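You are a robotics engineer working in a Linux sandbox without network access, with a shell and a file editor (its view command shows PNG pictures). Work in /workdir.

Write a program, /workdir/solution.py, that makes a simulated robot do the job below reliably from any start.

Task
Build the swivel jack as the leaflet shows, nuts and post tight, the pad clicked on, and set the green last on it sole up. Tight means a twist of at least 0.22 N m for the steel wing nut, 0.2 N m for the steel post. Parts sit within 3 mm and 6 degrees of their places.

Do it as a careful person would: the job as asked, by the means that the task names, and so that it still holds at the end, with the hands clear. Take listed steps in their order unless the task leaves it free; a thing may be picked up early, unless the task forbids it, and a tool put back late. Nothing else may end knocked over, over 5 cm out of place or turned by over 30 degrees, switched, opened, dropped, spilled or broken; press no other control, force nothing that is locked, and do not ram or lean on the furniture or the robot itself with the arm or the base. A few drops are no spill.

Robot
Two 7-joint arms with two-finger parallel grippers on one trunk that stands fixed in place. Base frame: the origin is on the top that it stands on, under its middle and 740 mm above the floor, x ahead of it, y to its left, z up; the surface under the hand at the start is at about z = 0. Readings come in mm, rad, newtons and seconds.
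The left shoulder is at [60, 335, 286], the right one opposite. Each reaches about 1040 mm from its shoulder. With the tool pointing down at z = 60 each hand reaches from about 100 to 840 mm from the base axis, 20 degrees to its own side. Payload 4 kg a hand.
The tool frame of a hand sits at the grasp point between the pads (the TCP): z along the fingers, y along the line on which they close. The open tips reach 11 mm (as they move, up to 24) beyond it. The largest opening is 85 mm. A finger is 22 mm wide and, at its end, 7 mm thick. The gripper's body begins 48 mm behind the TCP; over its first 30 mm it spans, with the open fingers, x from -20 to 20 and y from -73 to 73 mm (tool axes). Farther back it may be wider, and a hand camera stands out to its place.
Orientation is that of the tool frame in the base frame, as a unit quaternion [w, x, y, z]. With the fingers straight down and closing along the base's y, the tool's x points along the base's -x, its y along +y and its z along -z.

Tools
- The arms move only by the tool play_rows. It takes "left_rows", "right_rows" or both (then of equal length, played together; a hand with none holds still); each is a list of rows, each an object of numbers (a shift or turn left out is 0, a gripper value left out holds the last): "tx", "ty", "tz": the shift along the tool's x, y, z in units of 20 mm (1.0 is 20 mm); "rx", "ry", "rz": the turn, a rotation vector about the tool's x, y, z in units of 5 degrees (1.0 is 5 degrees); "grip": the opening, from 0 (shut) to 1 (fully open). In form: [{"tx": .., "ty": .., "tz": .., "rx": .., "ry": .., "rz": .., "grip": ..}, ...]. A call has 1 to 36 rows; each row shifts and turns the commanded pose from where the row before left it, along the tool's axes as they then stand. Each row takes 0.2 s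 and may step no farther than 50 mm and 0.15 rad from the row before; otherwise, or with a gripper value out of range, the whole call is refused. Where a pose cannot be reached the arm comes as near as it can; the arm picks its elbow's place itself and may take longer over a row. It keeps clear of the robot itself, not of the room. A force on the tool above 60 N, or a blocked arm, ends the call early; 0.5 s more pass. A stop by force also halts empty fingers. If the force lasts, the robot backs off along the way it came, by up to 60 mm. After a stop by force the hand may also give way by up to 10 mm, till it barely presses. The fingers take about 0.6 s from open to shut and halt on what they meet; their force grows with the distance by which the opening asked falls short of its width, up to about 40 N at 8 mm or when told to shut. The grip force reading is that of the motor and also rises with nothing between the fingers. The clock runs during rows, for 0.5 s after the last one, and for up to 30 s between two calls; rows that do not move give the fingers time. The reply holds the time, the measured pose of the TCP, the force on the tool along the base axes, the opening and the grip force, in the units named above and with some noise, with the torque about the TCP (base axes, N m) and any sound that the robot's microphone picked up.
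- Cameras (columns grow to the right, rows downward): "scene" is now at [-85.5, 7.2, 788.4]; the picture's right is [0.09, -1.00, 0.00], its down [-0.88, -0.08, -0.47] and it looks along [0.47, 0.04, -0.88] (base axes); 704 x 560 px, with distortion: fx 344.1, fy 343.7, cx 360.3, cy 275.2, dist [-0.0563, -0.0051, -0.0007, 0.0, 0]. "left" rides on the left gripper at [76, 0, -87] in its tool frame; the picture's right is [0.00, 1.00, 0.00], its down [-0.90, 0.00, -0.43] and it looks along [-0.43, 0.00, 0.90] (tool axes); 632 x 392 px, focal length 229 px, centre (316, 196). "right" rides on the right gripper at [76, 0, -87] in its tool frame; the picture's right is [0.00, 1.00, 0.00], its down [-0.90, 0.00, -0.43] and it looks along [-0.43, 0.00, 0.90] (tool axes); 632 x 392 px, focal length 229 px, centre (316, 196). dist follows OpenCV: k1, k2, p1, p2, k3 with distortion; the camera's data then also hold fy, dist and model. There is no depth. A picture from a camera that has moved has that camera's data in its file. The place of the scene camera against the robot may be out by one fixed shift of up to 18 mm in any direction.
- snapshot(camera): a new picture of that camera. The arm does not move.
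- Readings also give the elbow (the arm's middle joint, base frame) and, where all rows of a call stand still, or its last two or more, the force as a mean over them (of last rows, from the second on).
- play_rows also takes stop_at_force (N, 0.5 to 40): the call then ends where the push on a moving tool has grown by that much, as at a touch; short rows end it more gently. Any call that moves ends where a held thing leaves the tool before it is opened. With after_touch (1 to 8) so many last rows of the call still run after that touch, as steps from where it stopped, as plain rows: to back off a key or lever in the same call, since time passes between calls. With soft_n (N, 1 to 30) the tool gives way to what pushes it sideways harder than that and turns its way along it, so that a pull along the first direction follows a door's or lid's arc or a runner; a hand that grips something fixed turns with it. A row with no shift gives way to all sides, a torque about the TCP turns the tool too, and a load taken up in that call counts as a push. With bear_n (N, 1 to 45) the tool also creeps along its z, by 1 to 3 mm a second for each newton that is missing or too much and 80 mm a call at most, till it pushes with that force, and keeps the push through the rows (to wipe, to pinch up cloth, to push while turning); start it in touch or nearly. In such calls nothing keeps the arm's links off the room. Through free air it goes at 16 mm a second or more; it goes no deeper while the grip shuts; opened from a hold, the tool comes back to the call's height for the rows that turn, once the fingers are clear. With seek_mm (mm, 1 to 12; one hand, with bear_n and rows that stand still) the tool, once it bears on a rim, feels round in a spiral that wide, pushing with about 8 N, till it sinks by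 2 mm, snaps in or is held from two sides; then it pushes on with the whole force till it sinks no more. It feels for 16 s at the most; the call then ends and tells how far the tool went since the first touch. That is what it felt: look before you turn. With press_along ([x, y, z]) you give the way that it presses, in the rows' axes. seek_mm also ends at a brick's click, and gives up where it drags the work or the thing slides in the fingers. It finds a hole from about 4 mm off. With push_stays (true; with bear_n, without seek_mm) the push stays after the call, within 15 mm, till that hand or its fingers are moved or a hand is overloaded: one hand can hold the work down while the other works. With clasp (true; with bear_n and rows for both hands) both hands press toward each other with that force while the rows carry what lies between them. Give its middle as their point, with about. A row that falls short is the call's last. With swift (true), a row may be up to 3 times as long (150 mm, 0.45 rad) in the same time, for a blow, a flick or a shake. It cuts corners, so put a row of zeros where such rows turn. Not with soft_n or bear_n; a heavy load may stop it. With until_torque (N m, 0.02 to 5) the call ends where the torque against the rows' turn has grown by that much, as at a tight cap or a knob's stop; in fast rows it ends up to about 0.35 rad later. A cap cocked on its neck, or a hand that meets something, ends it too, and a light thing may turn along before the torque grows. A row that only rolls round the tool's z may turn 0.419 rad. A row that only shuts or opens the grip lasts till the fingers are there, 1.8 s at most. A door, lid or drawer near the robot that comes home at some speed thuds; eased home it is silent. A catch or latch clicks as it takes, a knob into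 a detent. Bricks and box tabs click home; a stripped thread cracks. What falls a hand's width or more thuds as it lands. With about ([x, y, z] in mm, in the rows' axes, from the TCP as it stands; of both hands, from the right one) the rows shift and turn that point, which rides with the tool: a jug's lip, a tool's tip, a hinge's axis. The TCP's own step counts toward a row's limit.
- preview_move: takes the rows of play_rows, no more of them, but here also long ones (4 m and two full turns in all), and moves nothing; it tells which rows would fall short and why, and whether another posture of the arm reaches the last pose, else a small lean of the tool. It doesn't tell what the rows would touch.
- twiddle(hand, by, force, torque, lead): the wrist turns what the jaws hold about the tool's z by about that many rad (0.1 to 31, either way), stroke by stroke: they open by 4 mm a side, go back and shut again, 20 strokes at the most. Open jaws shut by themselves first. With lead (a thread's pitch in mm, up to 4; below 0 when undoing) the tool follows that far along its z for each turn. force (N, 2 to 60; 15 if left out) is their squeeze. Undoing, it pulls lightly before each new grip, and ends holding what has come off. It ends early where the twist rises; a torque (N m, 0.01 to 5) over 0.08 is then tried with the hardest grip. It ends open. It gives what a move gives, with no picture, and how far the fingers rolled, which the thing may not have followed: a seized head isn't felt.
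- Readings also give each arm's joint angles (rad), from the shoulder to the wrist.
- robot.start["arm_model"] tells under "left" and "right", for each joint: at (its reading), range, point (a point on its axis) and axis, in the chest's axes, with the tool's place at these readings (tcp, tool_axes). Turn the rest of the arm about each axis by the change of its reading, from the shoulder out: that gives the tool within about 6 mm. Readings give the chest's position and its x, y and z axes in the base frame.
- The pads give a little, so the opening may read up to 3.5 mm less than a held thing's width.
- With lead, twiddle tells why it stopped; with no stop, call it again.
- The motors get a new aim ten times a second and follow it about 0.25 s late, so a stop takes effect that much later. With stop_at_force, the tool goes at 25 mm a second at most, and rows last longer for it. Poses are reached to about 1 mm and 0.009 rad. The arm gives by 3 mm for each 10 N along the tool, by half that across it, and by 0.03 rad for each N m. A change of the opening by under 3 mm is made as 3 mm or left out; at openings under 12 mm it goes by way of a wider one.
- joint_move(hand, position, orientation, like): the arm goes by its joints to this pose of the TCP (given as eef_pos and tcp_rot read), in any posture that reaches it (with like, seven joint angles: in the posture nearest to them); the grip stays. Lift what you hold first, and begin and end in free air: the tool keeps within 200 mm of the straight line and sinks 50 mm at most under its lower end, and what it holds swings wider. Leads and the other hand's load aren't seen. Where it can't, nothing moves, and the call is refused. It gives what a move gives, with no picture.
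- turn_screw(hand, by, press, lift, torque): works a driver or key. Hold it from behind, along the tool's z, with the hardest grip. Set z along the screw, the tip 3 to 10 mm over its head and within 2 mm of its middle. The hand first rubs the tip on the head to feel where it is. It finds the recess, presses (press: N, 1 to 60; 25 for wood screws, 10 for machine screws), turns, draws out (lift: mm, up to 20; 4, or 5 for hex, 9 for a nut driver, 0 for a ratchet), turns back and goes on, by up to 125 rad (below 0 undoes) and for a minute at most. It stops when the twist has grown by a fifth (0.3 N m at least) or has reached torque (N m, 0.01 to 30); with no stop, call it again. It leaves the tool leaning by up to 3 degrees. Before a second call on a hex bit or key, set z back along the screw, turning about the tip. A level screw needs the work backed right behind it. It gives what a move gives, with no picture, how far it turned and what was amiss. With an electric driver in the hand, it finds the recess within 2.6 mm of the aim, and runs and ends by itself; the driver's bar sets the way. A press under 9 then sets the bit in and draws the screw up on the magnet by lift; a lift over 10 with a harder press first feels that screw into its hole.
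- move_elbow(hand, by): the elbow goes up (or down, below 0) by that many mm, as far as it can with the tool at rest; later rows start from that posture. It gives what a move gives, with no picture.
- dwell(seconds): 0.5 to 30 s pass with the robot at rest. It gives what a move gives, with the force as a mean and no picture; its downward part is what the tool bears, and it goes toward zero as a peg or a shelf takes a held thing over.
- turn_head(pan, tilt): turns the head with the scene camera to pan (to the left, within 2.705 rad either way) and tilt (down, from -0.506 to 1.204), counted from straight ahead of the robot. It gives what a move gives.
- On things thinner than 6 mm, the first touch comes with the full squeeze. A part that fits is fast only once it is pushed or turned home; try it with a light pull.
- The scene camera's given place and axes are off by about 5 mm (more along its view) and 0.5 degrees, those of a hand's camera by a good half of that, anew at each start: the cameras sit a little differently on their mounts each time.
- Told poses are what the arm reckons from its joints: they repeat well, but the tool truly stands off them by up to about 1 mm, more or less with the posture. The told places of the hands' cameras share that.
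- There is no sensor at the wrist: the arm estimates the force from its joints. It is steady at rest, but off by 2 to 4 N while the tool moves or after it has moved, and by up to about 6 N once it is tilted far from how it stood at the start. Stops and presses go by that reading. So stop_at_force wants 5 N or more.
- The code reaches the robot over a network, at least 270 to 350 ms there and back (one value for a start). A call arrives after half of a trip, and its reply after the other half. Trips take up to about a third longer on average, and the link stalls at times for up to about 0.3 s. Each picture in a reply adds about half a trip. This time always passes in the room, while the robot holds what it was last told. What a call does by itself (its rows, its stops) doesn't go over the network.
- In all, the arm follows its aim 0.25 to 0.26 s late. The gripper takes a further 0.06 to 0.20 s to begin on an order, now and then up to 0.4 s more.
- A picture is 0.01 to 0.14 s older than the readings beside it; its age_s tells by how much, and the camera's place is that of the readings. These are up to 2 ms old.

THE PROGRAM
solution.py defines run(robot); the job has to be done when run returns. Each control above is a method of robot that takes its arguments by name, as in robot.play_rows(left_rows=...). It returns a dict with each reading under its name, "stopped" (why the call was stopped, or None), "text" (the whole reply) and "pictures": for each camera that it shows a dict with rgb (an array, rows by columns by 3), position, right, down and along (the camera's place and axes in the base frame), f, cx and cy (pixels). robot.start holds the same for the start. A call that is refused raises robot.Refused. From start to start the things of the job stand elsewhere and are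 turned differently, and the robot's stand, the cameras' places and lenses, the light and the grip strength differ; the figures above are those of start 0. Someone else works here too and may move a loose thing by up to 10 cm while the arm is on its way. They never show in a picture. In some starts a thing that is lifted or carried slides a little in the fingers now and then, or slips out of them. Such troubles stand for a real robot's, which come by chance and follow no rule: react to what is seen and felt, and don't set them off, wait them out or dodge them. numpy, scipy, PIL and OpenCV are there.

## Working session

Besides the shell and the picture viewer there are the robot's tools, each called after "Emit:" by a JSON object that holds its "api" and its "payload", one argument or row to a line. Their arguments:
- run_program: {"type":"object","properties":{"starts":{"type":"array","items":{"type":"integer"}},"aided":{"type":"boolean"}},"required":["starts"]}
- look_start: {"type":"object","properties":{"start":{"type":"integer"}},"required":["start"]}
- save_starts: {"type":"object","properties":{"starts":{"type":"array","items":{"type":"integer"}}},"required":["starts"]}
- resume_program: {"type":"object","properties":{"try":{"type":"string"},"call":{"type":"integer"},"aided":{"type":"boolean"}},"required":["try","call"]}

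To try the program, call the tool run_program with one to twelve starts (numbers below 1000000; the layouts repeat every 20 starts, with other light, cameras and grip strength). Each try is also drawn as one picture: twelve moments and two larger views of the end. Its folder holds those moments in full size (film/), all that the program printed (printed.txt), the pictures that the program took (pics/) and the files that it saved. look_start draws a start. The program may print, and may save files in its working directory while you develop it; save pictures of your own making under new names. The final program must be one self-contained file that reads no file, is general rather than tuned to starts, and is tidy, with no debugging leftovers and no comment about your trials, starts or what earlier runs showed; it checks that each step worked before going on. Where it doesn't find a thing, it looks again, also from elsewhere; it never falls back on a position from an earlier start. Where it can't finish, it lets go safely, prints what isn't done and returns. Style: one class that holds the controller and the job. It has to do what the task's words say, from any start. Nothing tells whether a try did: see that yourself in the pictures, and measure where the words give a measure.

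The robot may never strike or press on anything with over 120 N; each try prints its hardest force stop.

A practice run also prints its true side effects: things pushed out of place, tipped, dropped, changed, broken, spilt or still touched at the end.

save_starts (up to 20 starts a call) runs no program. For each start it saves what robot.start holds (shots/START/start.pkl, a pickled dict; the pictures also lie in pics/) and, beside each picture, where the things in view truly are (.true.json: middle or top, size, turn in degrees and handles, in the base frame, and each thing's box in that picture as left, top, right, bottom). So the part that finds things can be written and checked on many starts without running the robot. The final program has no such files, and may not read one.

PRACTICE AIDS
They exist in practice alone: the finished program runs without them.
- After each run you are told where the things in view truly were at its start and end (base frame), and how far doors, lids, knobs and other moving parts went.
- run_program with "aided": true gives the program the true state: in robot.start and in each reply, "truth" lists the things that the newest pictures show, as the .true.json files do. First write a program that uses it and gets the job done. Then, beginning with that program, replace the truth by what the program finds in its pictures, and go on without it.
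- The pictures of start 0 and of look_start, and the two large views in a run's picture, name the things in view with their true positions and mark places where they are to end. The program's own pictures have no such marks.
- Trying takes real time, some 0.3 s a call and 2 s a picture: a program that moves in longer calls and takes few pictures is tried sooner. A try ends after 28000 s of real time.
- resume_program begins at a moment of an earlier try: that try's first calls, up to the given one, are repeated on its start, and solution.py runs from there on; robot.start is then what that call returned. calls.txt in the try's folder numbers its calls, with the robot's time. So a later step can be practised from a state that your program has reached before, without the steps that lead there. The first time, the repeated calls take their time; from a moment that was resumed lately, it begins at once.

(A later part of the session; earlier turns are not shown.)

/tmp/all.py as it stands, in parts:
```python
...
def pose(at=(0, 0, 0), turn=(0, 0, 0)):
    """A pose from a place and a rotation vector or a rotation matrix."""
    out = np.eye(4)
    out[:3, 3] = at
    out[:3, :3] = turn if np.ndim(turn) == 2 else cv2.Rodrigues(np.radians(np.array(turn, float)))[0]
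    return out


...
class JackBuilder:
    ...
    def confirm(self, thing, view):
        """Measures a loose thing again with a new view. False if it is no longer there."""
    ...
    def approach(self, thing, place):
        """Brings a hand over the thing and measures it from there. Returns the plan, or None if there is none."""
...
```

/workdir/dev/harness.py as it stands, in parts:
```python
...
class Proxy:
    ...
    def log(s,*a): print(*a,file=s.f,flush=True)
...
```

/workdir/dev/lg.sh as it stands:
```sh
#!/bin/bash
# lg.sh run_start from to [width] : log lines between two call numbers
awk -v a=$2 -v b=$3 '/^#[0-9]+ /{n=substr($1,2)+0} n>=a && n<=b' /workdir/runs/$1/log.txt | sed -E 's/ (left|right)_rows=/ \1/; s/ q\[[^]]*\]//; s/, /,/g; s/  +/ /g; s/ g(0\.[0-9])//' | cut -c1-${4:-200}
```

View /workdir/view/a.png

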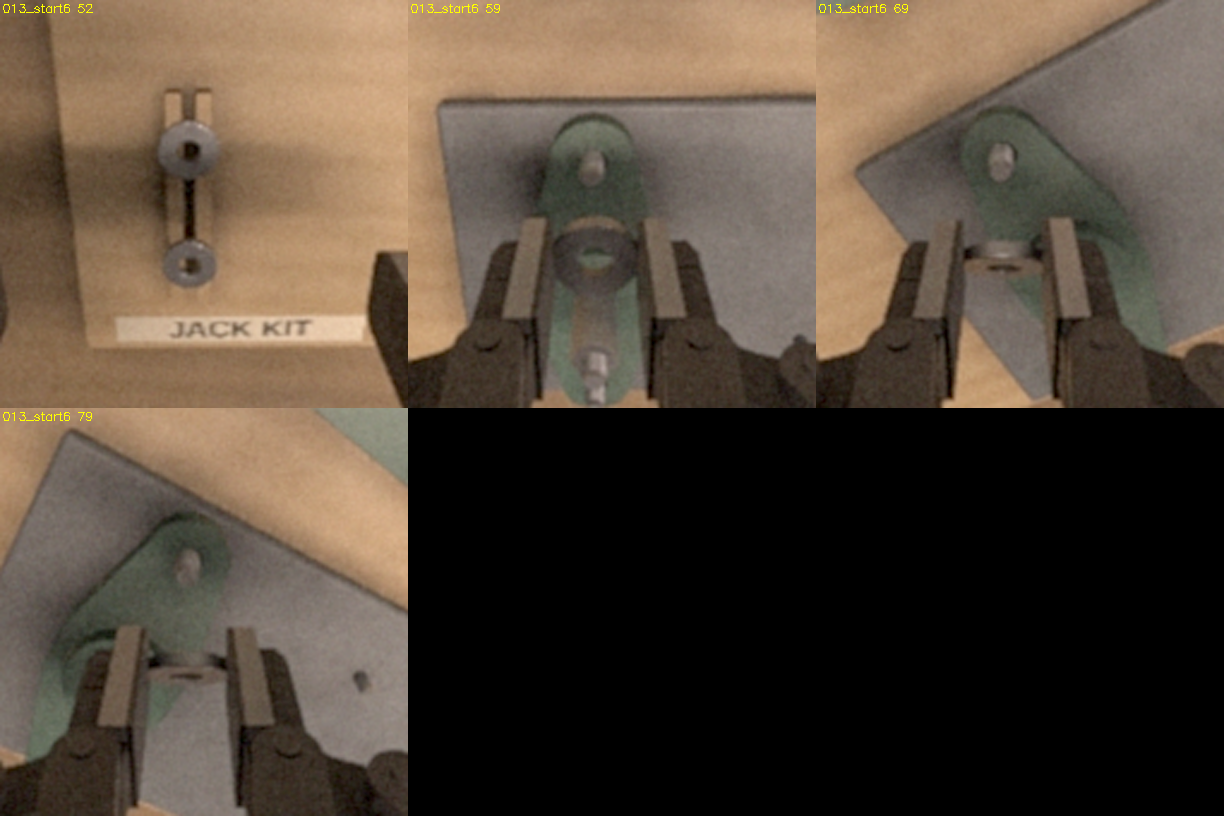

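```bash
cd /workdir && cat > dev/lq.sh <<'EOF'
#!/bin/bash
# lq.sh run from to [width] : like lg.sh without confirms, pictures, forces
awk -v a=$2 -v b=$3 '/^#[0-9]+ /{n=substr($1,2)+0} n>=a && n<=b' /workdir/runs/$1/log.txt | grep -vE "^    confirm.*True|pic[0-9]+$|approach.*None" | sed -E 's/ (left|right)_rows=/ \1/; s/ q\[[^]]*\]//; s/, /,/g; s/  +/ /g; s/ g[0-9.]+//; s/ c0//; s/ M\[[^,]*,[^,]*,([^]]*)\]/ Mz\1/; s/stopped in row ([0-9]+) \([a-z]* hand\):/r\1/; s/; the commanded pose.*//' | cut -c1-${4:-170}
EOF
chmod +x dev/lq.sh; dev/lq.sh 013_start6 109 170; echo; dev/lq.sh 013_start2 70 200 | head -120
```

```text
#110 t220 right9 p[331.9,-276.8,99.9] F[0.7,1.6,-1.0] Mz-0.04 w85.1 
 approach <wing nut [ 345.4 -266.2 20.2 71.7 -56.8 -30.3] s0.23> . -> <plan right c1.1 at[ 330.6 -275.5 34.8] lean90 slant0 open56> 
#113 t225 right15 stop_at_force=9 p[330.6,-276.4,35.2] F[0.9,1.6,0.1] Mz0.03 w56.0 
#114 t227 right1 p[330.5,-276.5,35.4] F[0.8,1.6,0.5] Mz0.02 w36.8 
#115 t229 right3 p[330.3,-276.1,75.0] F[0.9,0.9,-1.8] Mz0.02 w36.8 
 take <wing nut [ 345.4 -266.2 20.2 71.7 -56.8 -30.3] s0.23> <plan right c1.1 at[ 330.6 -275.5 34.8] lean90 slant0 open56> -> True 
#117 t232 right11 p[430.1,-12.9,74.2] F[-0.7,2.1,-0.5] Mz0.13 w36.8 
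 aim right . [443.4 -0.5 20.2 84.9 -35.2 -35.2] -> [ 430.7 -13.2 35.2 -166.3 -68.9 0. ] 
#118 t234 right3 p[430.3,-12.9,41.5] F[1.5,-0.2,0.2] Mz0.06 w36.8 
#119 t236 right7 stop_at_force=6 p[431.0,-13.5,36.2] F[0.9,0.4,0.2] Mz0.03 w36.8 
 lower right [ 430.7 -13.2 35.2 -166.3 -68.9 0. ] 4 0.50 6 -> 0.98 
 set_down right . [ 430.7 -13.2 35.2 -166.3 -68.9 0. ] -> True 
#120 t237 right1 p[431.1,-13.5,36.3] F[1.0,0.5,0.4] Mz0.04 w46.1 
#121 t239 right3 p[431.1,-13.6,81.5] F[0.4,-0.1,-1.7] Mz-0.07 w46.1 
#123 t242 right1 p[414.8,-29.9,118.7] F[1.4,1.4,-1.1] Mz-0.07 w85.1 
#126 t246 right7 p[423.0,-19.5,100.1] F[2.0,2.3,1.6] Mz0.18 w85.1 
 approach <wing nut [443.6 -1.8 20.2 84.8 -35.6 -35.6] s0.33> . -> <plan right c5.0 at[424.6 -20.5 35.6] lean43 slant47 open56> 
#129 t251 right14 stop_at_force=9 p[424.5,-20.1,35.3] F[1.4,2.1,2.7] Mz0.05 w56.0 
#130 t253 right1 p[424.4,-20.2,35.7] F[0.8,1.0,2.8] Mz0.06 w0.0 
#131 t254 right1 p[424.2,-20.2,35.7] F[2.1,1.8,0.7] Mz0.08 w55.7 
 shun right [ 424.6 -20.5 35.6 -139.7 -57.1 -60.7] -> None 
#132 t256 right3 p[424.4,-20.1,96.0] F[0.2,1.6,0.9] Mz-0.09 w55.7 
 take <wing nut [443.6 -1.8 20.2 84.8 -35.6 -35.6] s0.33> <plan right c5.0 at[424.6 -20.5 35.6] lean43 slant47 open56> -> False 
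#134 t263 right19 p[401.1,-561.1,288.9] F[1.8,2.5,-0.6] Mz0.07 w55.7 
#136 t268 left18 p[414.8,-30.3,116.5] F[0.0,0.8,1.0] Mz-0.03 w85.1 
 confirm <wing nut [443.6 -1.8 20.2 84.8 -35.6 -35.6] s0.33> . -> False by [0. 0. 0.]
 spot -> None <wing nut [467.7 11.2 20.2 73.4 79.8 99.3] s0.25>
#139 t281 left30 p[483.0,17.3,100.5] F[-0.6,1.1,1.5] Mz0.11 w85.1 
 confirm <wing nut [467.7 11.2 20.2 73.4 79.8 99.3] s0.25> . -> False by [0. 0. 0.]
#142 t288 left26 p[400.3,561.0,289.4] F[0.2,-0.9,-0.7] Mz-0.04 w85.1 
#144 t292 right14 p[465.9,25.6,173.3] F[1.1,-0.8,0.2] Mz0.14 w85.1 
 spot -> None <wing nut [466.1 11.2 20.2 40.8 89.7 71.6] s0.32>
#147 t302 right14 p[400.8,-559.6,290.2] F[1.1,1.3,-1.1] Mz0.11 w85.1 
#149 t308 left26 p[481.6,16.8,100.8] F[0.0,0.3,1.3] Mz0.06 w85.1 
 confirm <wing nut [466.1 11.2 20.2 40.8 89.7 71.6] s0.32> . -> False by [0. 0. 0.]
#152 t316 left26 p[400.3,560.9,290.0] F[1.5,-1.5,-1.0] Mz0.0 w85.1 
#154 t321 right15 p[423.5,57.7,160.5] F[1.1,1.2,-2.6] Mz-0.01 w85.1 
 spot -> None <wing nut [466.4 10.5 20.2 39.4 90.8 73. ] s0.40>
#157 t330 right15 p[399.4,-560.6,290.6] F[-0.2,1.6,-1.1] Mz0.04 w85.1 
#159 t336 left26 p[480.0,16.0,100.9] F[-0.6,1.1,0.9] Mz0.0 w85.1 
 confirm <wing nut [466.4 10.5 20.2 39.4 90.8 73. ] s0.40> . -> False by [0. 0. 0.]
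#162 t343 left26 p[399.0,560.4,290.4] F[0.4,-1.4,-0.2] Mz0.12 w85.1 
#164 t348 right15 p[424.2,58.6,160.2] F[0.5,-0.1,-1.7] Mz0.06 w85.1 
 spot -> None <wing nut [466.2 10.4 20.2 39.6 90.7 72.9] s0.38>
#167 t357 right15 p[400.5,-559.1,290.3] F[0.5,0.5,-1.7] Mz0.09 w85.1 
#169 t364 left27 p[481.5,17.0,101.7] F[0.1,0.3,1.9] Mz-0.07 w85.1 
FAILED the wing nut could not be picked up
end 170 cpu 49.941929672

 refit -> None bed [ 0.1 -0. -0.1] yaw-0.08 sup0.50 washer [-1.2 0.4 -3.5] yaw-0.08 sup0.62
 seated <washer [353.5 182.2 32. -0. 0. 0.2] s0.62> left [353. 182. 32.1 0. -0. 0.2] -> True 
 fit_part washer . -> <washer [353.5 182.2 32. -0. 0. 0.2] s0.62> 
===== fit_part washer done at call 70 t 132.3
#72 t138 left10 p[399.8,560.7,289.3] F[-1.3,-0.3,0.3] Mz0.07 w30.8 
#74 t142 right11 p[257.4,-145.6,117.9] F[1.3,-1.1,0.9] Mz0.05 w85.3 
#77 t146 right7 p[295.2,-172.5,101.8] F[1.7,0.4,0.4] Mz0.22 w85.3 
 approach <wing nut [ 274.7 -157.9 20.4 90.5 30.7 58.5] s0.32> . -> <plan right c4.8 at[ 295.6 -171.8 36.7] lean50 slant40 open56> 
#80 t151 right15 stop_at_force=9 p[295.2,-172.0,36.4] F[0.8,0.1,1.5] Mz-0.03 w55.9 
#81 t153 right1 p[295.8,-172.6,37.5] F[2.7,-3.6,4.1] Mz0.12 w0.0 
#82 t154 right1 p[296.1,-172.2,36.9] F[1.6,0.2,0.0] Mz0.13 w55.6 
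 shun right [ 295.6 -171.8 36.7 -152.5 45.9 55.5] -> None 
#83 t156 right3 p[295.3,-172.6,96.8] F[1.0,-1.4,0.6] Mz0.01 w55.6 
 take <wing nut [ 274.7 -157.9 20.4 90.5 30.7 58.5] s0.32> <plan right c4.8 at[ 295.6 -171.8 36.7] lean50 slant40 open56> -> False 
#85 t163 right8 p[332.9,-74.1,100.5] F[0.4,0.0,0.5] Mz0.01 w85.3 
 confirm <wing nut [ 274.7 -157.9 20.4 90.5 30.7 58.5] s0.32> . -> False by [0. 0. 0.]
 approach <wing nut [316. -68.2 20.4 87.5 45. 71. ] s0.35> . -> <plan right c1.0 at[332.8 -73.2 35. ] lean90 slant0 open56> 
#88 t169 right15 stop_at_force=9 p[333.0,-73.5,35.7] F[2.2,-1.3,2.0] Mz0.12 w56.4 
#89 t171 right1 p[333.2,-73.6,35.8] F[0.8,0.5,0.9] Mz0.14 w36.7 
#90 t172 right3 p[333.2,-73.6,75.3] F[1.1,0.4,-1.5] Mz0.08 w36.7 
 take <wing nut [316. -68.2 20.4 87.5 45. 71. ] s0.35> <plan right c1.0 at[332.8 -73.2 35. ] lean90 slant0 open56> -> True 
#92 t175 right4 p[349.3,-102.6,75.4] F[1.0,-0.6,0.4] Mz0.07 w36.7 
 aim right . [337.3 -90.7 20.4 84.9 35.2 35.2] -> [ 349.9 -103.3 35.7 -166.3 68.9 0. ] 
#93 t176 right3 p[349.7,-103.3,42.9] F[0.6,-1.4,1.2] Mz0.14 w36.7 
#94 t179 right7 stop_at_force=6 p[349.3,-103.3,36.1] F[1.1,-2.0,1.4] Mz0.07 w36.7 
 lower right [ 349.9 -103.3 35.7 -166.3 68.9 0. ] 4 0.50 6 -> 0.35 
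 set_down right . [ 349.9 -103.3 35.7 -166.3 68.9 0. ] -> True 
#95 t180 right1 p[349.5,-103.2,36.2] F[1.5,-2.3,1.7] Mz0.12 w46.4 
#96 t182 right3 p[349.5,-103.0,81.5] F[0.8,0.1,0.1] Mz-0.05 w46.4 
#98 t185 right2 p[322.7,-76.1,118.5] F[1.2,-0.5,0.3] Mz0.12 w85.3 
 confirm <wing nut [ 274.7 -157.9 20.4 90.5 30.7 58.5] s0.00> . -> False by [0. 0. 0.]
#101 t189 right8 p[355.7,-107.9,101.6] F[1.0,-1.0,2.1] Mz0.14 w85.3 
 confirm <wing nut [ 274.7 -157.9 20.4 90.5 30.7 58.5] s0.00> . -> False by [0. 0. 0.]
 spot -> None <wing nut [-59.8 146.1 8.2 49.8 93.4 93.4] s0.21>
 approach <wing nut [337.7 -91.1 20.4 91.5 21.3 49.9] s0.26> . -> <plan right c4.8 at[ 355.5 -108.8 36.7] lean50 slant40 open56> 
#104 t195 right14 stop_at_force=9 p[355.2,-109.2,36.2] F[0.5,-0.9,1.0] Mz0.04 w56.4 
#105 t196 right1 p[355.7,-108.8,37.4] F[1.9,-0.9,4.2] Mz0.12 w0.0 
#106 t198 right1 p[355.4,-109.6,37.0] F[0.9,-0.7,1.2] Mz0.12 w55.9 
 shun right [ 355.5 -108.8 36.7 -144.6 59.6 52.6] -> None 
#107 t199 right3 p[355.6,-109.0,97.6] F[1.5,-1.1,0.6] Mz0.07 w55.9 
 take <wing nut [337.7 -91.1 20.4 91.5 21.3 49.9] s0.26> <plan right c4.8 at[ 355.5 -108.8 36.7] lean50 slant40 open56> -> False 
#109 t208 right28 p[365.9,-119.8,117.4] F[1.5,-0.6,1.1] Mz0.07 w84.8 
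#112 t211 right2 p[339.6,-69.7,112.9] F[1.6,-0.9,1.0] Mz0.13 w84.8 
 approach <wing nut [339.7 -69.9 12.1 -0. -0. 31. ] s0.40> . -> <plan right.9 at[339.7 -69.9 47.9] lean0 slant0 open56> 
#115 t216 right14 stop_at_force=9 p[339.8,-69.7,48.0] F[1.6,-1.5,0.3] Mz0.04 w55.9 
#116 t218 right1 p[339.8,-69.7,48.1] F[0.7,-0.6,1.0] Mz0.1 w38.1 
#117 t219 right3 p[340.1,-70.3,88.4] F[0.8,0.4,-0.3] Mz0.02 w38.1 
 take <wing nut [339.7 -69.9 12.1 -0. -0. 31. ] s0.40> <plan right.9 at[339.7 -69.9 47.9] lean0 slant0 open56> -> True 
#119 t221 right1 p[314.8,-97.8,88.5] F[2.3,-0.9,-0.1] Mz0.05 w38.1 
 aim right . [314.6 -98. 12.1 0. 0. 30. ] -> [314.6 -97.9 48. 90. 155.9 -0. ] 
#120 t222 right3 p[313.9,-97.8,54.2] F[2.0,-0.1,0.1] Mz0.07 w38.1 
#121 t225 right7 stop_at_force=6 p[314.7,-97.7,48.0] F[-0.4,-1.5,4.5] Mz0.09 w38.1 
 lower right [314.6 -97.9 48. 90. 155.9 -0. ] 4 -0.50 6 -> -0.01 
 set_down right . [314.6 -97.9 48. 90. 155.9 -0. ] -> True 
#122 t226 right1 p[314.7,-97.9,47.0] F[0.6,-0.2,1.3] Mz0.01 w46.7 
#123 t227 right3 p[314.6,-97.8,93.2] F[0.5,-0.7,0.0] Mz-0.03 w46.7 
#125 t229 right1 p[314.3,-97.4,112.5] F[0.6,-1.2,1.1] Mz0.03 w85.3 
 approach <wing nut [314.9 -97.8 12.1 -0. -0. 29.7] s0.37> . -> <plan right c1.2 at[314.9 -97.8 48. ] lean0 slant0 open56> 
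#128 t234 right14 stop_at_force=9 p[314.9,-97.9,47.7] F[0.3,-0.3,0.4] Mz0.1 w56.4 
#129 t235 right1 p[315.0,-98.0,47.6] F[0.4,-0.5,0.4] Mz0.11 w38.1 
#130 t237 right3 p[315.0,-98.2,88.1] F[0.7,-0.8,-0.3] Mz0.07 w38.1 
 take <wing nut [314.9 -97.8 12.1 -0. -0. 29.7] s0.37> <plan right c1.2 at[314.9 -97.8 48. ] lean0 slant0 open56> -> True 
#132 t240 right8 p[352.9,182.0,121.7] F[0.7,0.0,0.6] Mz-0.03 w38.1 
 regard right . -> None moved [-1.5 0.4 -0. ] turn [ 0. -0.4 0. ] sup 0.42
 refit -> None bed [ 0.8 -0.1 0.1] yaw0.32 sup0.46
 aim right . [353.2 181.9 36. 0. -0. 89.9] -> [ 352.4 181.7 71.7 0.2 -179.6 -0. ] 
#134 t242 right4 p[352.4,182.1,85.7] F[0.9,-0.4,2.1] Mz0.13 w38.1 
#135 t244 right8 stop_at_force=6 p[352.9,181.9,83.0] F[0.9,-0.8,1.5] Mz-0.01 w38.1 r7 FORCE
 lower right [ 352.4 181.7 71.7 0.2 -179.6 -0. ] 12 0 6 -> 11.29 
#136 t252 right30 bear_n=5 p[356.8,182.0,82.9] F[1.8,1.3,3.5] Mz0.07 w38.1 
#137 t254 right6 stop_at_force=7 p[354.9,180.6,85.6] F[1.4,-0.4,0.4] Mz0.08 w38.1 
#138 t255 right3 p[355.1,181.4,83.1] F[0.3,-1.1,5.5] Mz0.06 w38.1 
 holds_fast right -> True 
#139 t260 right10 p[351.8,181.4,80.3] F[0.2,-0.7,0.2] Mz0.01 w46.7 
#140 t262 right1 p[354.1,182.0,80.8] F[4.1,2.1,0.8] Mz0.14 w38.1 
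#141 t267 right8 bear_n=3 until_torque=0.25 p[353.3,183.4,79.9] F[3.7,4.3,2.6] Mz0.19 w38.1 
#142 t272 right10 p[351.9,179.3,77.3] F[0.6,-0.9,0.0] Mz0.26 w46.7 
#143 t274 right1 p[354.9,180.6,78.1] F[4.3,2.6,-0.5] Mz-0.04 w38.1 
#144 t285 right8 bear_n=3 until_torque=0.25 p[352.5,184.3,77.6] F[2.8,8.3,1.4] Mz0.13 w38.1 
#145 t290 right10 p[353.0,177.7,75.1] F[1.6,-0.2,-0.6] Mz0.12 w46.7 
#146 t292 right1 p[356.0,178.5,75.7] F[4.5,2.0,0.1] Mz0.08 w38.1 
#147 t299 right8 bear_n=3 until_torque=0.25 p[351.5,186.3,74.8] F[0.4,12.7,2.3] Mz0.13 w38.1 
#148 t304 right10 p[355.4,173.5,71.4] F[0.5,0.4,1.9] Mz0.14 w46.4 
#149 t306 right1 p[354.5,172.3,70.9] F[-1.1,-3.4,0.7] Mz0.13 w25.7 
#150 t311 right8 bear_n=3 until_torque=0.25 p[358.4,184.8,69.2] F[7.4,16.8,0.9] Mz0.31 w15.9 
#151 t316 right10 p[351.2,170.3,63.8] F[5.1,-1.3,0.1] Mz-0.02 w45.9 
#152 t318 right1 p[354.6,172.9,65.8] F[8.2,6.3,0.9] Mz-0.01 w15.9 
#153 t327 right8 bear_n=3 until_torque=0.25 p[353.9,173.9,64.3] F[7.9,5.2,2.9] Mz0.01 w15.7 
#154 t332 right10 p[351.1,177.7,62.0] F[0.6,-0.8,2.0] Mz0.13 w46.4 
#155 t333 right1 p[350.5,179.5,62.6] F[1.2,2.4,2.9] Mz0.13 w15.9 
#156 t340 right8 bear_n=3 until_torque=0.25 p[357.7,166.9,62.3] F[8.0,-18.6,4.8] Mz0.19 w15.9 
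#157 t345 right10 p[351.6,187.4,63.1] F[6.0,-9.5,1.5] Mz-0.31 w46.4 
#158 t347 right1 p[349.1,190.3,63.7] F[3.4,-5.9,2.1] Mz0.0 w0.0 
#159 t357 right8 bear_n=3 until_torque=0.25 p[348.9,190.0,57.6] F[3.0,-6.0,3.2] Mz0.03 w0.0 
#160 t362 right10 p[351.0,185.0,57.1] F[1.5,-0.3,0.4] Mz0.14 w45.9 
#161 t364 right1 p[352.5,183.6,57.8] F[1.7,-3.6,0.5] Mz0.12 w0.0 
#162 t365 right8 bear_n=3 until_torque=0.25 p[351.1,182.7,57.7] F[1.5,-1.7,1.4] Mz0.04 w0.0 r1 the held thing left the tool
#163 t366 dwell seconds=0.5 p[351.1,182.8,57.7] F[1.4,-1.6,1.3] Mz0.05 w0.0 
 TORQUE stop 0.05 0.05
#164 t368 right1 p[352.1,183.1,58.1] F[1.6,-1.6,0.8] Mz0.11 w45.9 
#165 t369 dwell seconds=0.5 p[352.1,183.1,58.1] F[1.6,-1.6,0.8] Mz0.11 w45.9 
 TORQUE open 0.11 0.11
#166 t373 right8 p[351.6,183.0,57.8] F[0.0,0.3,0.5] Mz0.07 w45.9 right hand out of reach,approached as far as the arm can: row 8 (row 8: joint 7 at its end (1 is at the s
#167 t375 right1 p[351.7,183.0,57.9] F[0.0,0.3,0.4] Mz0.07 w0.0 
#168 t377 twiddle hand=right by=1.2 force=30 torque=0.35 lead=1.25 p[351.6,183.0,57.9] F[-0.2,0.2,0.6] Mz0.06 w0.0 fingers rolled: 0.0 strokes: 0 stopped: the jaws are sh
#169 t378 dwell seconds=0.5 p[351.6,183.0,57.9] F[0.0,0.2,0.6] Mz0.07 w0.0 
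 TORQUE after twiddle 0.07 0.07
 screw_on right . [ 352.4 181.7 71.7 0.2 -179.6 -0. ] -> True 
#170 t380 right1 p[351.6,183.0,57.9] F[-0.1,0.3,0.5] Mz0.07 w47.5 
#171 t381 right3 p[353.4,181.8,85.5] F[0.6,0.6,-0.7] Mz0.06 w47.5 right hand out of reach,approached as far as the arm can: row 2 (row 2: joint 7 at its end (1 is at the 
 refit -> None bed [-0.3 -0.2 -0.2] yaw-0.00 sup0.04 wing nut [ 2.4 -2.7 13.6] yaw0.02 sup0.06
#173.1 preview_move {'right_rows': 3} right hand would fall short: row 1,2 (row 1: joint 7 at its end (1 is at the shoulder); short by 31.0 mm and 0.0 rad; another postur
#174.0 preview_move {'right_rows': 4} right hand would fall short: row 1,2,3 (row 1: joint 7 at its end (1 is at the shoulder); short by 18.0 mm and 0.0 rad; another post
#175.0 preview_move {'right_rows': 6} right hand would fall short: row 1,2,3,4 (row 1: joint 7 at its end (1 is at the shoulder); short by 11.0 mm and 0.017 rad; another 
#176.0 preview_move {'right_rows': 23} right hand would fall short: row 1,2,3,5,11,12,13,14,15,16,17,18,19,20,21,22 (row 1: joint 7 at its end (1 is at the shoulder); sho
#177.0 preview_move {'right_rows': 24} right hand would fall short: row 1,2,3,5,6,7,8,9,10,11,12,13,22,23 (row 1: joint 7 at its end (1 is at the shoulder); short by 20.0
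#178.0 preview_move {'right_rows': 25} right hand would fall short: row 1,2,3,5,6,12,13,14,15,16,17,18,19,20,21,22,23 (row 1: joint 7 at its end (1 is at the shoulder); s
 untwist right -> False 
#179.0 preview_move {'right_rows': 5} right hand would fall short: row 1,2,3,4 (row 1: joint 7 at its end (1 is at the shoulder); short by 20.0 mm and 0.14 rad; another p
#180.0 preview_move {'right_rows': 7} right hand would fall short: row 1,2,3,4,5,6 (row 1: joint 7 at its end (1 is at the shoulder); short by 18.0 mm and 0.0 rad; anothe
```

```bash
cd /workdir; wc -l src/*.py; cat src/a_geo.py src/b_kit.py
```

```text
  181 src/a_geo.py
  117 src/b_kit.py
  148 src/c_vis.py
   87 src/d_find.py
  160 src/e_arm.py
  307 src/g_class.py
  225 src/h_job.py
  269 src/i_put.py
   73 src/k_build.py
 1567 total
"""Builds the swivel jack of the leaflet and sets the green last on it, sole up.

Every part has a small solid model. The hand cameras find the parts by colour and measure them by
fitting the models' edges; grips are chosen by checking reach and clearance at both ends of a carry.
Lengths are in mm, angles in degrees, and poses are 4x4 matrices in the robot's base frame.
"""
import os
from functools import lru_cache
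from itertools import chain, islice, product
from types import SimpleNamespace as Record

os.environ.setdefault("OPENBLAS_NUM_THREADS", "1")

import cv2
import numpy as np
from scipy.spatial import ConvexHull
from scipy.spatial.transform import Rotation

UP = np.array([0.0, 0.0, 1.0])
HANDS = ("left", "right")


# ---------------------------------------------------------------- poses

def unit(v):
    return v / np.maximum(np.linalg.norm(v, axis=-1, keepdims=True), 1e-9)


def pose(at=(0, 0, 0), turn=(0, 0, 0)):
    """A pose from a place and a rotation vector or a rotation matrix."""
    out = np.eye(4)
    out[:3, 3] = at
    out[:3, :3] = turn if np.ndim(turn) == 2 else cv2.Rodrigues(np.radians(np.array(turn, float)))[0]
    return out


def spin(angle):
    return pose(turn=(0, 0, angle))


def inverse(T):
    return pose(-T[:3, :3].T @ T[:3, 3], T[:3, :3].T)


def apply(T, points):
    return np.asarray(points, float) @ T[:3, :3].T + T[:3, 3]


def shifted(T, by):
    return pose(T[:3, 3] + by, T[:3, :3])


def twisted(T, shift, turn, centre):
    """T turned about a point and then shifted."""
    return pose(centre + shift, turn) @ shifted(T, -centre)


def turn_between(A, B):
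    """The rotation vector, in A's axes, that leads from A to B."""
    return np.degrees(Rotation.from_matrix(A[:3, :3].T @ B[:3, :3]).as_rotvec())


def gap(A, B):
    return np.linalg.norm(A[:3, 3] - B[:3, 3]), np.linalg.norm(turn_between(A, B))


def tip_over(a, b):
    """The shortest rotation vector that takes direction a to direction b."""
    axis = np.cross(a, b)
    return unit(axis) * np.degrees(np.arctan2(np.linalg.norm(axis), np.dot(a, b)))


def tilt_of(T):
    return np.degrees(np.arccos(np.clip(T[2, 2], -1, 1)))


def slant_of(T):
    """How far the tool is from pointing straight down."""
    return 180 - tilt_of(T)


def heading(v):
    return np.degrees(np.arctan2(v[1], v[0]))


def pointing_down(yaw, lean=0.0):
    """The tool upright, then leaned about the line on which the fingers close."""
    return spin(yaw) @ pose(turn=(0, 180 - lean, 0))


# ---------------------------------------------------------------- solid models

def disc(r, x=0.0, y=0.0, sides=24):
    a = np.arange(sides) * 2 * np.pi / sides
    r = r / np.cos(np.pi / sides) ** 0.7
    return np.c_[x + r * np.cos(a), y + r * np.sin(a)]


def prism(outlines, low, high):
    outline = np.vstack(outlines)
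    return np.vstack([np.c_[outline, np.full(len(outline), z)] for z in (low, high)])


def turned(*profile, x=0.0, y=0.0, sides=24):
    return np.vstack([np.c_[disc(r, x, y, sides), np.full(sides, z)] for r, z in profile])


def box(xs, ys, zs):
    return np.array(list(product(xs, ys, zs)), float)


def slab(length, width, height, radius):
    """A block on z = 0 with all its edges rounded."""
    quarter = np.radians([0, 30, 60, 90])
    bulge = radius * np.array([(np.cos(a) * np.cos(b), np.sin(a) * np.cos(b), np.sin(b)) for a in quarter for b in quarter])
    core = np.array([length, width, height]) / 2 - radius
    return np.vstack([(core + bulge) * signs for signs in product((-1, 1), repeat=3)]) + height / 2 * UP


def solid(colour, points):
    hull = ConvexHull(points)
    return Record(colour=colour, hull=hull, corners=hull.points[hull.vertices],
                  planes=np.unique(hull.equations.round(4), axis=0))


def distance_to(piece, points):
    """How far the points lie outside a convex piece at the least; below zero inside it."""
    return (points @ piece.planes[:, :3].T + piece.planes[:, 3]).max(-1)


def edge_samples(a, b, first, second, sharp, step):
    count = max(1, round(np.linalg.norm(b - a) / step))
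    return [[*(a + (b - a) * (t + 0.5) / count), *(b - a) / count, *first, *second, sharp] for t in range(count)]


def model(pieces, holes=(), marks=(), step=2.0):
    """A shape of convex pieces (colour, points), holes (x, y, radius, low, high) and printed outlines."""
    solids, rows = [solid(*piece) for piece in pieces], []
    for piece in solids:
        hull, mine = piece.hull, []
        for i, around in enumerate(hull.neighbors):
            for k, j in enumerate(around):
                first, second = hull.equations[[i, j], :3]
                if i < j and first @ second < 0.9999:
                    ends = hull.points[np.delete(hull.simplices[i], k)]
                    mine += edge_samples(*ends, first, second, first @ second < 0.6, step)
        mine = np.array(mine)
        for other in solids:
            if other is not piece:
                mine = mine[distance_to(other, mine[:, :3]) > 0.05]
        rows += list(mine)
    lines = [(disc(r, x, y, 16), z, side) for x, y, r, low, high in holes
             for z, side in ((low, -UP), (high, UP)) if z is not None]
    for outline, z, side in lines + [(outline, z, UP) for outline, z in marks]:
        outline = np.c_[outline, np.full(len(outline), z)]
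        for a, b in zip(outline, np.roll(outline, 1, 0)):
            rows += edge_samples(a, b, side, side, True, step)
    rows, corners = np.array(rows, float), np.vstack([piece.corners for piece in solids])
    middle = (corners.min(0) + corners.max(0)) / 2
    return Record(solids=solids, holes=holes, points=rows[:, :3], tangents=rows[:, 3:6], first=rows[:, 6:9],
                  second=rows[:, 9:12], sharp=rows[:, 12] > 0, corners=corners, middle=middle,
                  radius=np.linalg.norm(corners - middle, axis=1).max(), skin=np.vstack([corners, rows[:, :3]]))


def clearance(shape, T, others, enough=10.0):
    """The least gap between a shape and the bench or the other (shape, pose) pairs, up to `enough`."""
    points, back = apply(T, shape.skin), inverse(T)
    low, high = points.min(0), points.max(0)
    least = min(enough, low[2])
    for other, place in others:
        corners = apply(place, other.corners)
        start, end = corners.min(0) - enough, corners.max(0) + enough
        if (start < high).all() and (end > low).all():
            close = apply(inverse(place), points[((points > start) & (points < end)).all(1)])
            corners = apply(back, corners[((corners > low - enough) & (corners < high + enough)).all(1)])
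            for pieces, inside in ((other.solids, close), (shape.solids, corners)):
                if len(inside):
                    least = min(least, *(distance_to(piece, inside).min() for piece in pieces))
    return least


# ---------------------------------------------------------------- the kit

WOOD, GREY, TEAL, GREEN, GOLD, RED = range(6)
UPRIGHT, LYING, UPSIDE_DOWN = (0, 0, 0), (0, 90, 0), (0, 180, 0)
SPINDLE, STUD, INDEX, ROD = -70, 53, 18, 70


def across(low, high, width, x=0, yaw=None, depth=None):
    """A hold on an upright line of a part: from any side, or with the jaws closing along y turned by yaw."""
    return Record(frame=pose((x, 0, (low + high) / 2), (0, 0, yaw or 0)), length=high - low, width=width,
                  step=15 if yaw is None else 180, depth=depth or min(15, (high - low) / 2 + 6))


def end_to_end(radius, height):
    """A hold on both ends of a round part that lies with its x downward."""
    frame = pose((0, 0, height / 2), (0, -90, 0)) @ spin(90)
    return Record(frame=frame, length=1.4 * radius, width=height, step=180, depth=radius + 3)


def kind(shape, holds=(), rests=(UPRIGHT,), period=0, reversible=False, floor_gap=1.0, least=0.16):
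    """A sort of part, with the ways in which it can be held and in which it rests on a flat floor.

    The part looks the same again after `period` degrees about its z; 0 means that it is round.
    A reversible part is the same either way up. `least` is the likeness at which it counts as seen.
    """
    shape.holds, shape.rests, shape.period, shape.reversible = holds, rests, period, reversible
    shape.colour, shape.floor_gap, shape.least = shape.solids[0].colour, floor_gap, least
    return shape


def tube(colour, outer, inner, height):
    shape = model([(colour, turned((outer, 0), (outer, height)))], [(0, 0, inner, 0, height)])
    long = height > 2 * outer
    return kind(shape, [across(0, height, 2 * outer)] + long * [end_to_end(outer, height)],
                (UPRIGHT,) + long * (LYING,), reversible=True)


def last_shape():
    """The last on its sole with the toe along x: level slices of the heel, upright ones of the forefoot."""
    def heel(z, back, front, wide, fullness):
        around = disc(1, sides=28)
        x, y = (np.sign(around) * np.abs(around) ** (2 / fullness)).T
        return np.c_[(back + front) / 2 + (front - back) / 2 * x, wide * y, np.full(28, z)]

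    def forefoot(x, wide, low, high):
        side = (0.86, 0), (0.97, 0.1), (1, 0.3), (0.92, 0.55), (0.72, 0.8), (0.35, 0.97)
        return [(x, sign * wide * y, low + (high - low) * z) for y, z in side for sign in (-1, 1)]

    rear = [heel(*row) for row in ((0, -106, 0, 27.5, 3), (12, -112, -4, 29.5, 2.8), (38, -111, 5, 28, 2.5),
                                   (65, -105, 3, 25, 2.2), (90, -100, -7.5, 22.3, 2))]
    neck = [heel(z, -101, -7.5, 22.3, 2) for z in (85, LAST_HEIGHT)]
    front = [forefoot(*row) for row in (
        (-50, 28, 0, 65), (-20, 32, 0, 72), (0, 35, 0, 71), (16, 36.5, 0, 57), (32, 39.5, 0, 46), (48, 40, 0, 42),
        (64, 39, 0, 38), (80, 34.5, 1, 34), (95, 25.5, 5, 30.5), (105, 17.5, 5, 27), (111.5, 4, 7, 19))]
    pieces = rear, neck, front[:3], front[2:5], front[4:]
    return model([(GREEN, np.vstack(piece)) for piece in pieces], [(LAST_HOLE, 0, 5.5, None, LAST_HEIGHT)], step=3)


LAST_HOLE, LAST_HEIGHT, WAIST = -65.5, 109, 57
WING = [(7, 2.4), (11.3, 2.4), (18, 10.4), (19, 17.5), (16.4, 20.7), (11.5, 20.5), (7, 11.7)]
ON_HUB, ON_WINGS = (90, 0, 0), ((89.1, -14.9, 14.9), (89.1, 14.9, -14.9))
BED = kind(model(
    [(GREY, slab(250, 140, 10, 2))]
    + [(GREY, turned((4, 10), (4, 33.5), (2.8, 35.5), x=SPINDLE, y=y)) for y in (-STUD, STUD)]
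    + [(GREY, turned((3, 10), (3, 19.5), (1.7, 21.5), x=INDEX, y=y)) for y in (-38, 38)],
    marks=[([(45, -64.6), (115.6, -64.6), (115.6, -50.1), (45, -50.1)], 10)], step=3), period=360)
KINDS = {
    "last": kind(last_shape(), [across(86, 109, 45.5, -48, 0)], period=360, least=0.08),
    "swivel arm": kind(model(
        [(TEAL, prism([disc(20), disc(15, 140)], 0, 14)), (GREY, turned((5, 14), (5, 100), (3.5, 102), x=140))],
        [(0, 0, 8.4, 0, 14), (88, 0, 4.2, 0, 14)]), [across(0, 14, 35.5, 64, 0)], period=360),
    "spindle foot": kind(model(
        [(TEAL, prism([disc(15, 0, -STUD), box((-26, 26), (-11, 11), (0,))[:, :2], disc(15, 0, STUD)], 0, 10)),
         (TEAL, turned((20, 10), (20, 18))), (GREY, turned((8, 18), (8, 46.5), (6.5, 48))),
         (GREY, turned((4, 48), (4, 56), (3.2, 57)))],
        [(0, y, 4.5, 0, 10) for y in (-STUD, STUD)]), [across(0, 10, 52, 0, 90)], period=180),
    "saddle": kind(model(
        [(TEAL, turned((12.5, 0), (12.5, 12))), (TEAL, turned((18, 12), (18, 16))),
         (TEAL, turned((5.75, 16), (5.75, 22)))], [(0, 0, 5.5, 0, None)]), [across(11, 17, 36)]),
    "pad": kind(model([(RED, turned((18, 0), (18, 12)))], [(0, 0, 5.5, 0, None)]), [across(0, 12, 36)]),
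    "index pin": kind(model(
        [(RED, turned((6.75, 38), (9, 44), (9, 50), (7, 52))), (RED, turned((8, 30), (8, 33), (6.75, 38))),
         (GREY, turned((3, 0), (4, 1.5), (4, 30)))]),
        [across(42, 52, 18), end_to_end(6, 52)], (LYING, UPRIGHT), least=0.1),
    "bearing ring": tube(GOLD, 20, 8.4, 8),
    "spacer": tube(GOLD, 12.5, 5.5, 10),
    "brass pin": kind(model([(GOLD, turned((4.2, 0), (5, 1), (5, 41), (4.2, 42)))]),
                      [across(22, 42, 10), end_to_end(5, 42)], (UPRIGHT, LYING), reversible=True),
    "index block": kind(model(
        [(GREY, slab(24, 100, 26, 3))],
        [(0, y, 3.2 if abs(y) > 20 else 4.25, 0, 26) for y in (-38, -19, 0, 19, 38)]),
        [across(2, 26, 24, 0, 90)], period=180, reversible=True),
    "collar": tube(GREY, 16, 8.5, 8),
    "sleeve": tube(GREY, 11, 5.5, 58),
    "post": kind(model([(GREY, turned((12.7, 0), (12.7, 28)))], [(0, 0, 5.25, None, 28), (0, 0, 3.8, 0, None)]),
                 [across(6, 28, 25.4), end_to_end(12.7, 28)], (UPRIGHT, LYING)),
    "wing nut": kind(model(
        [(GREY, turned((8.2, 0), (8.2, 9.8)))]
        + [(GREY, [(sign * x, y, z) for x, z in WING for y in (-1.8, 1.8)]) for sign in (-1, 1)],
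        [(0, 0, 4.1, 0, 9.8)], step=1.5),
        [across(14, 21, 38, 0, 90, depth=4.5)], (*ON_WINGS, ON_HUB, UPRIGHT), period=180, floor_gap=0.0, least=0.2),
    "washer": tube(GREY, 11, 4.3, 4),
}
PAIRS = ("spacer", "wing nut", "washer")

# What surrounds the bed, in the bed's own frame. Parts can rest on the first three.
BOARD = model([(WOOD, box((-419, 419), (-82.5, 226), (-12, 0)))], step=50)
RACK = model([(WOOD, box((-380, -364), (-46, 45), (0, 8)))], step=50)
HOLDER = model([(WOOD, box((168, 268), (169, 205), (0, 18)))], step=50)
LEAFLET = model([(GREY, [(x, y, z) for x in (-225, 225) for y, z in ((234, -12), (379, 240), (420, 240), (420, -12))]),
                 (GREY, box((-900, 900), (420, 500), (-12, 900)))], step=500)
FLANNEL = model([(RED, box((434, 700), (-100, 110), (-12, 28)))], step=500)
TRUNK = model([(GREY, turned((52, 0), (52, 130), sides=12)), (GREY, box((-60, 78), (-25, 36), (70, 130))),
               (GREY, turned((46, 130), (46, 800), sides=12))]
              + [(GREY, turned((52, 0), (52, 340), x=60, y=y, sides=12)) for y in (-335, 335)], step=500)
```

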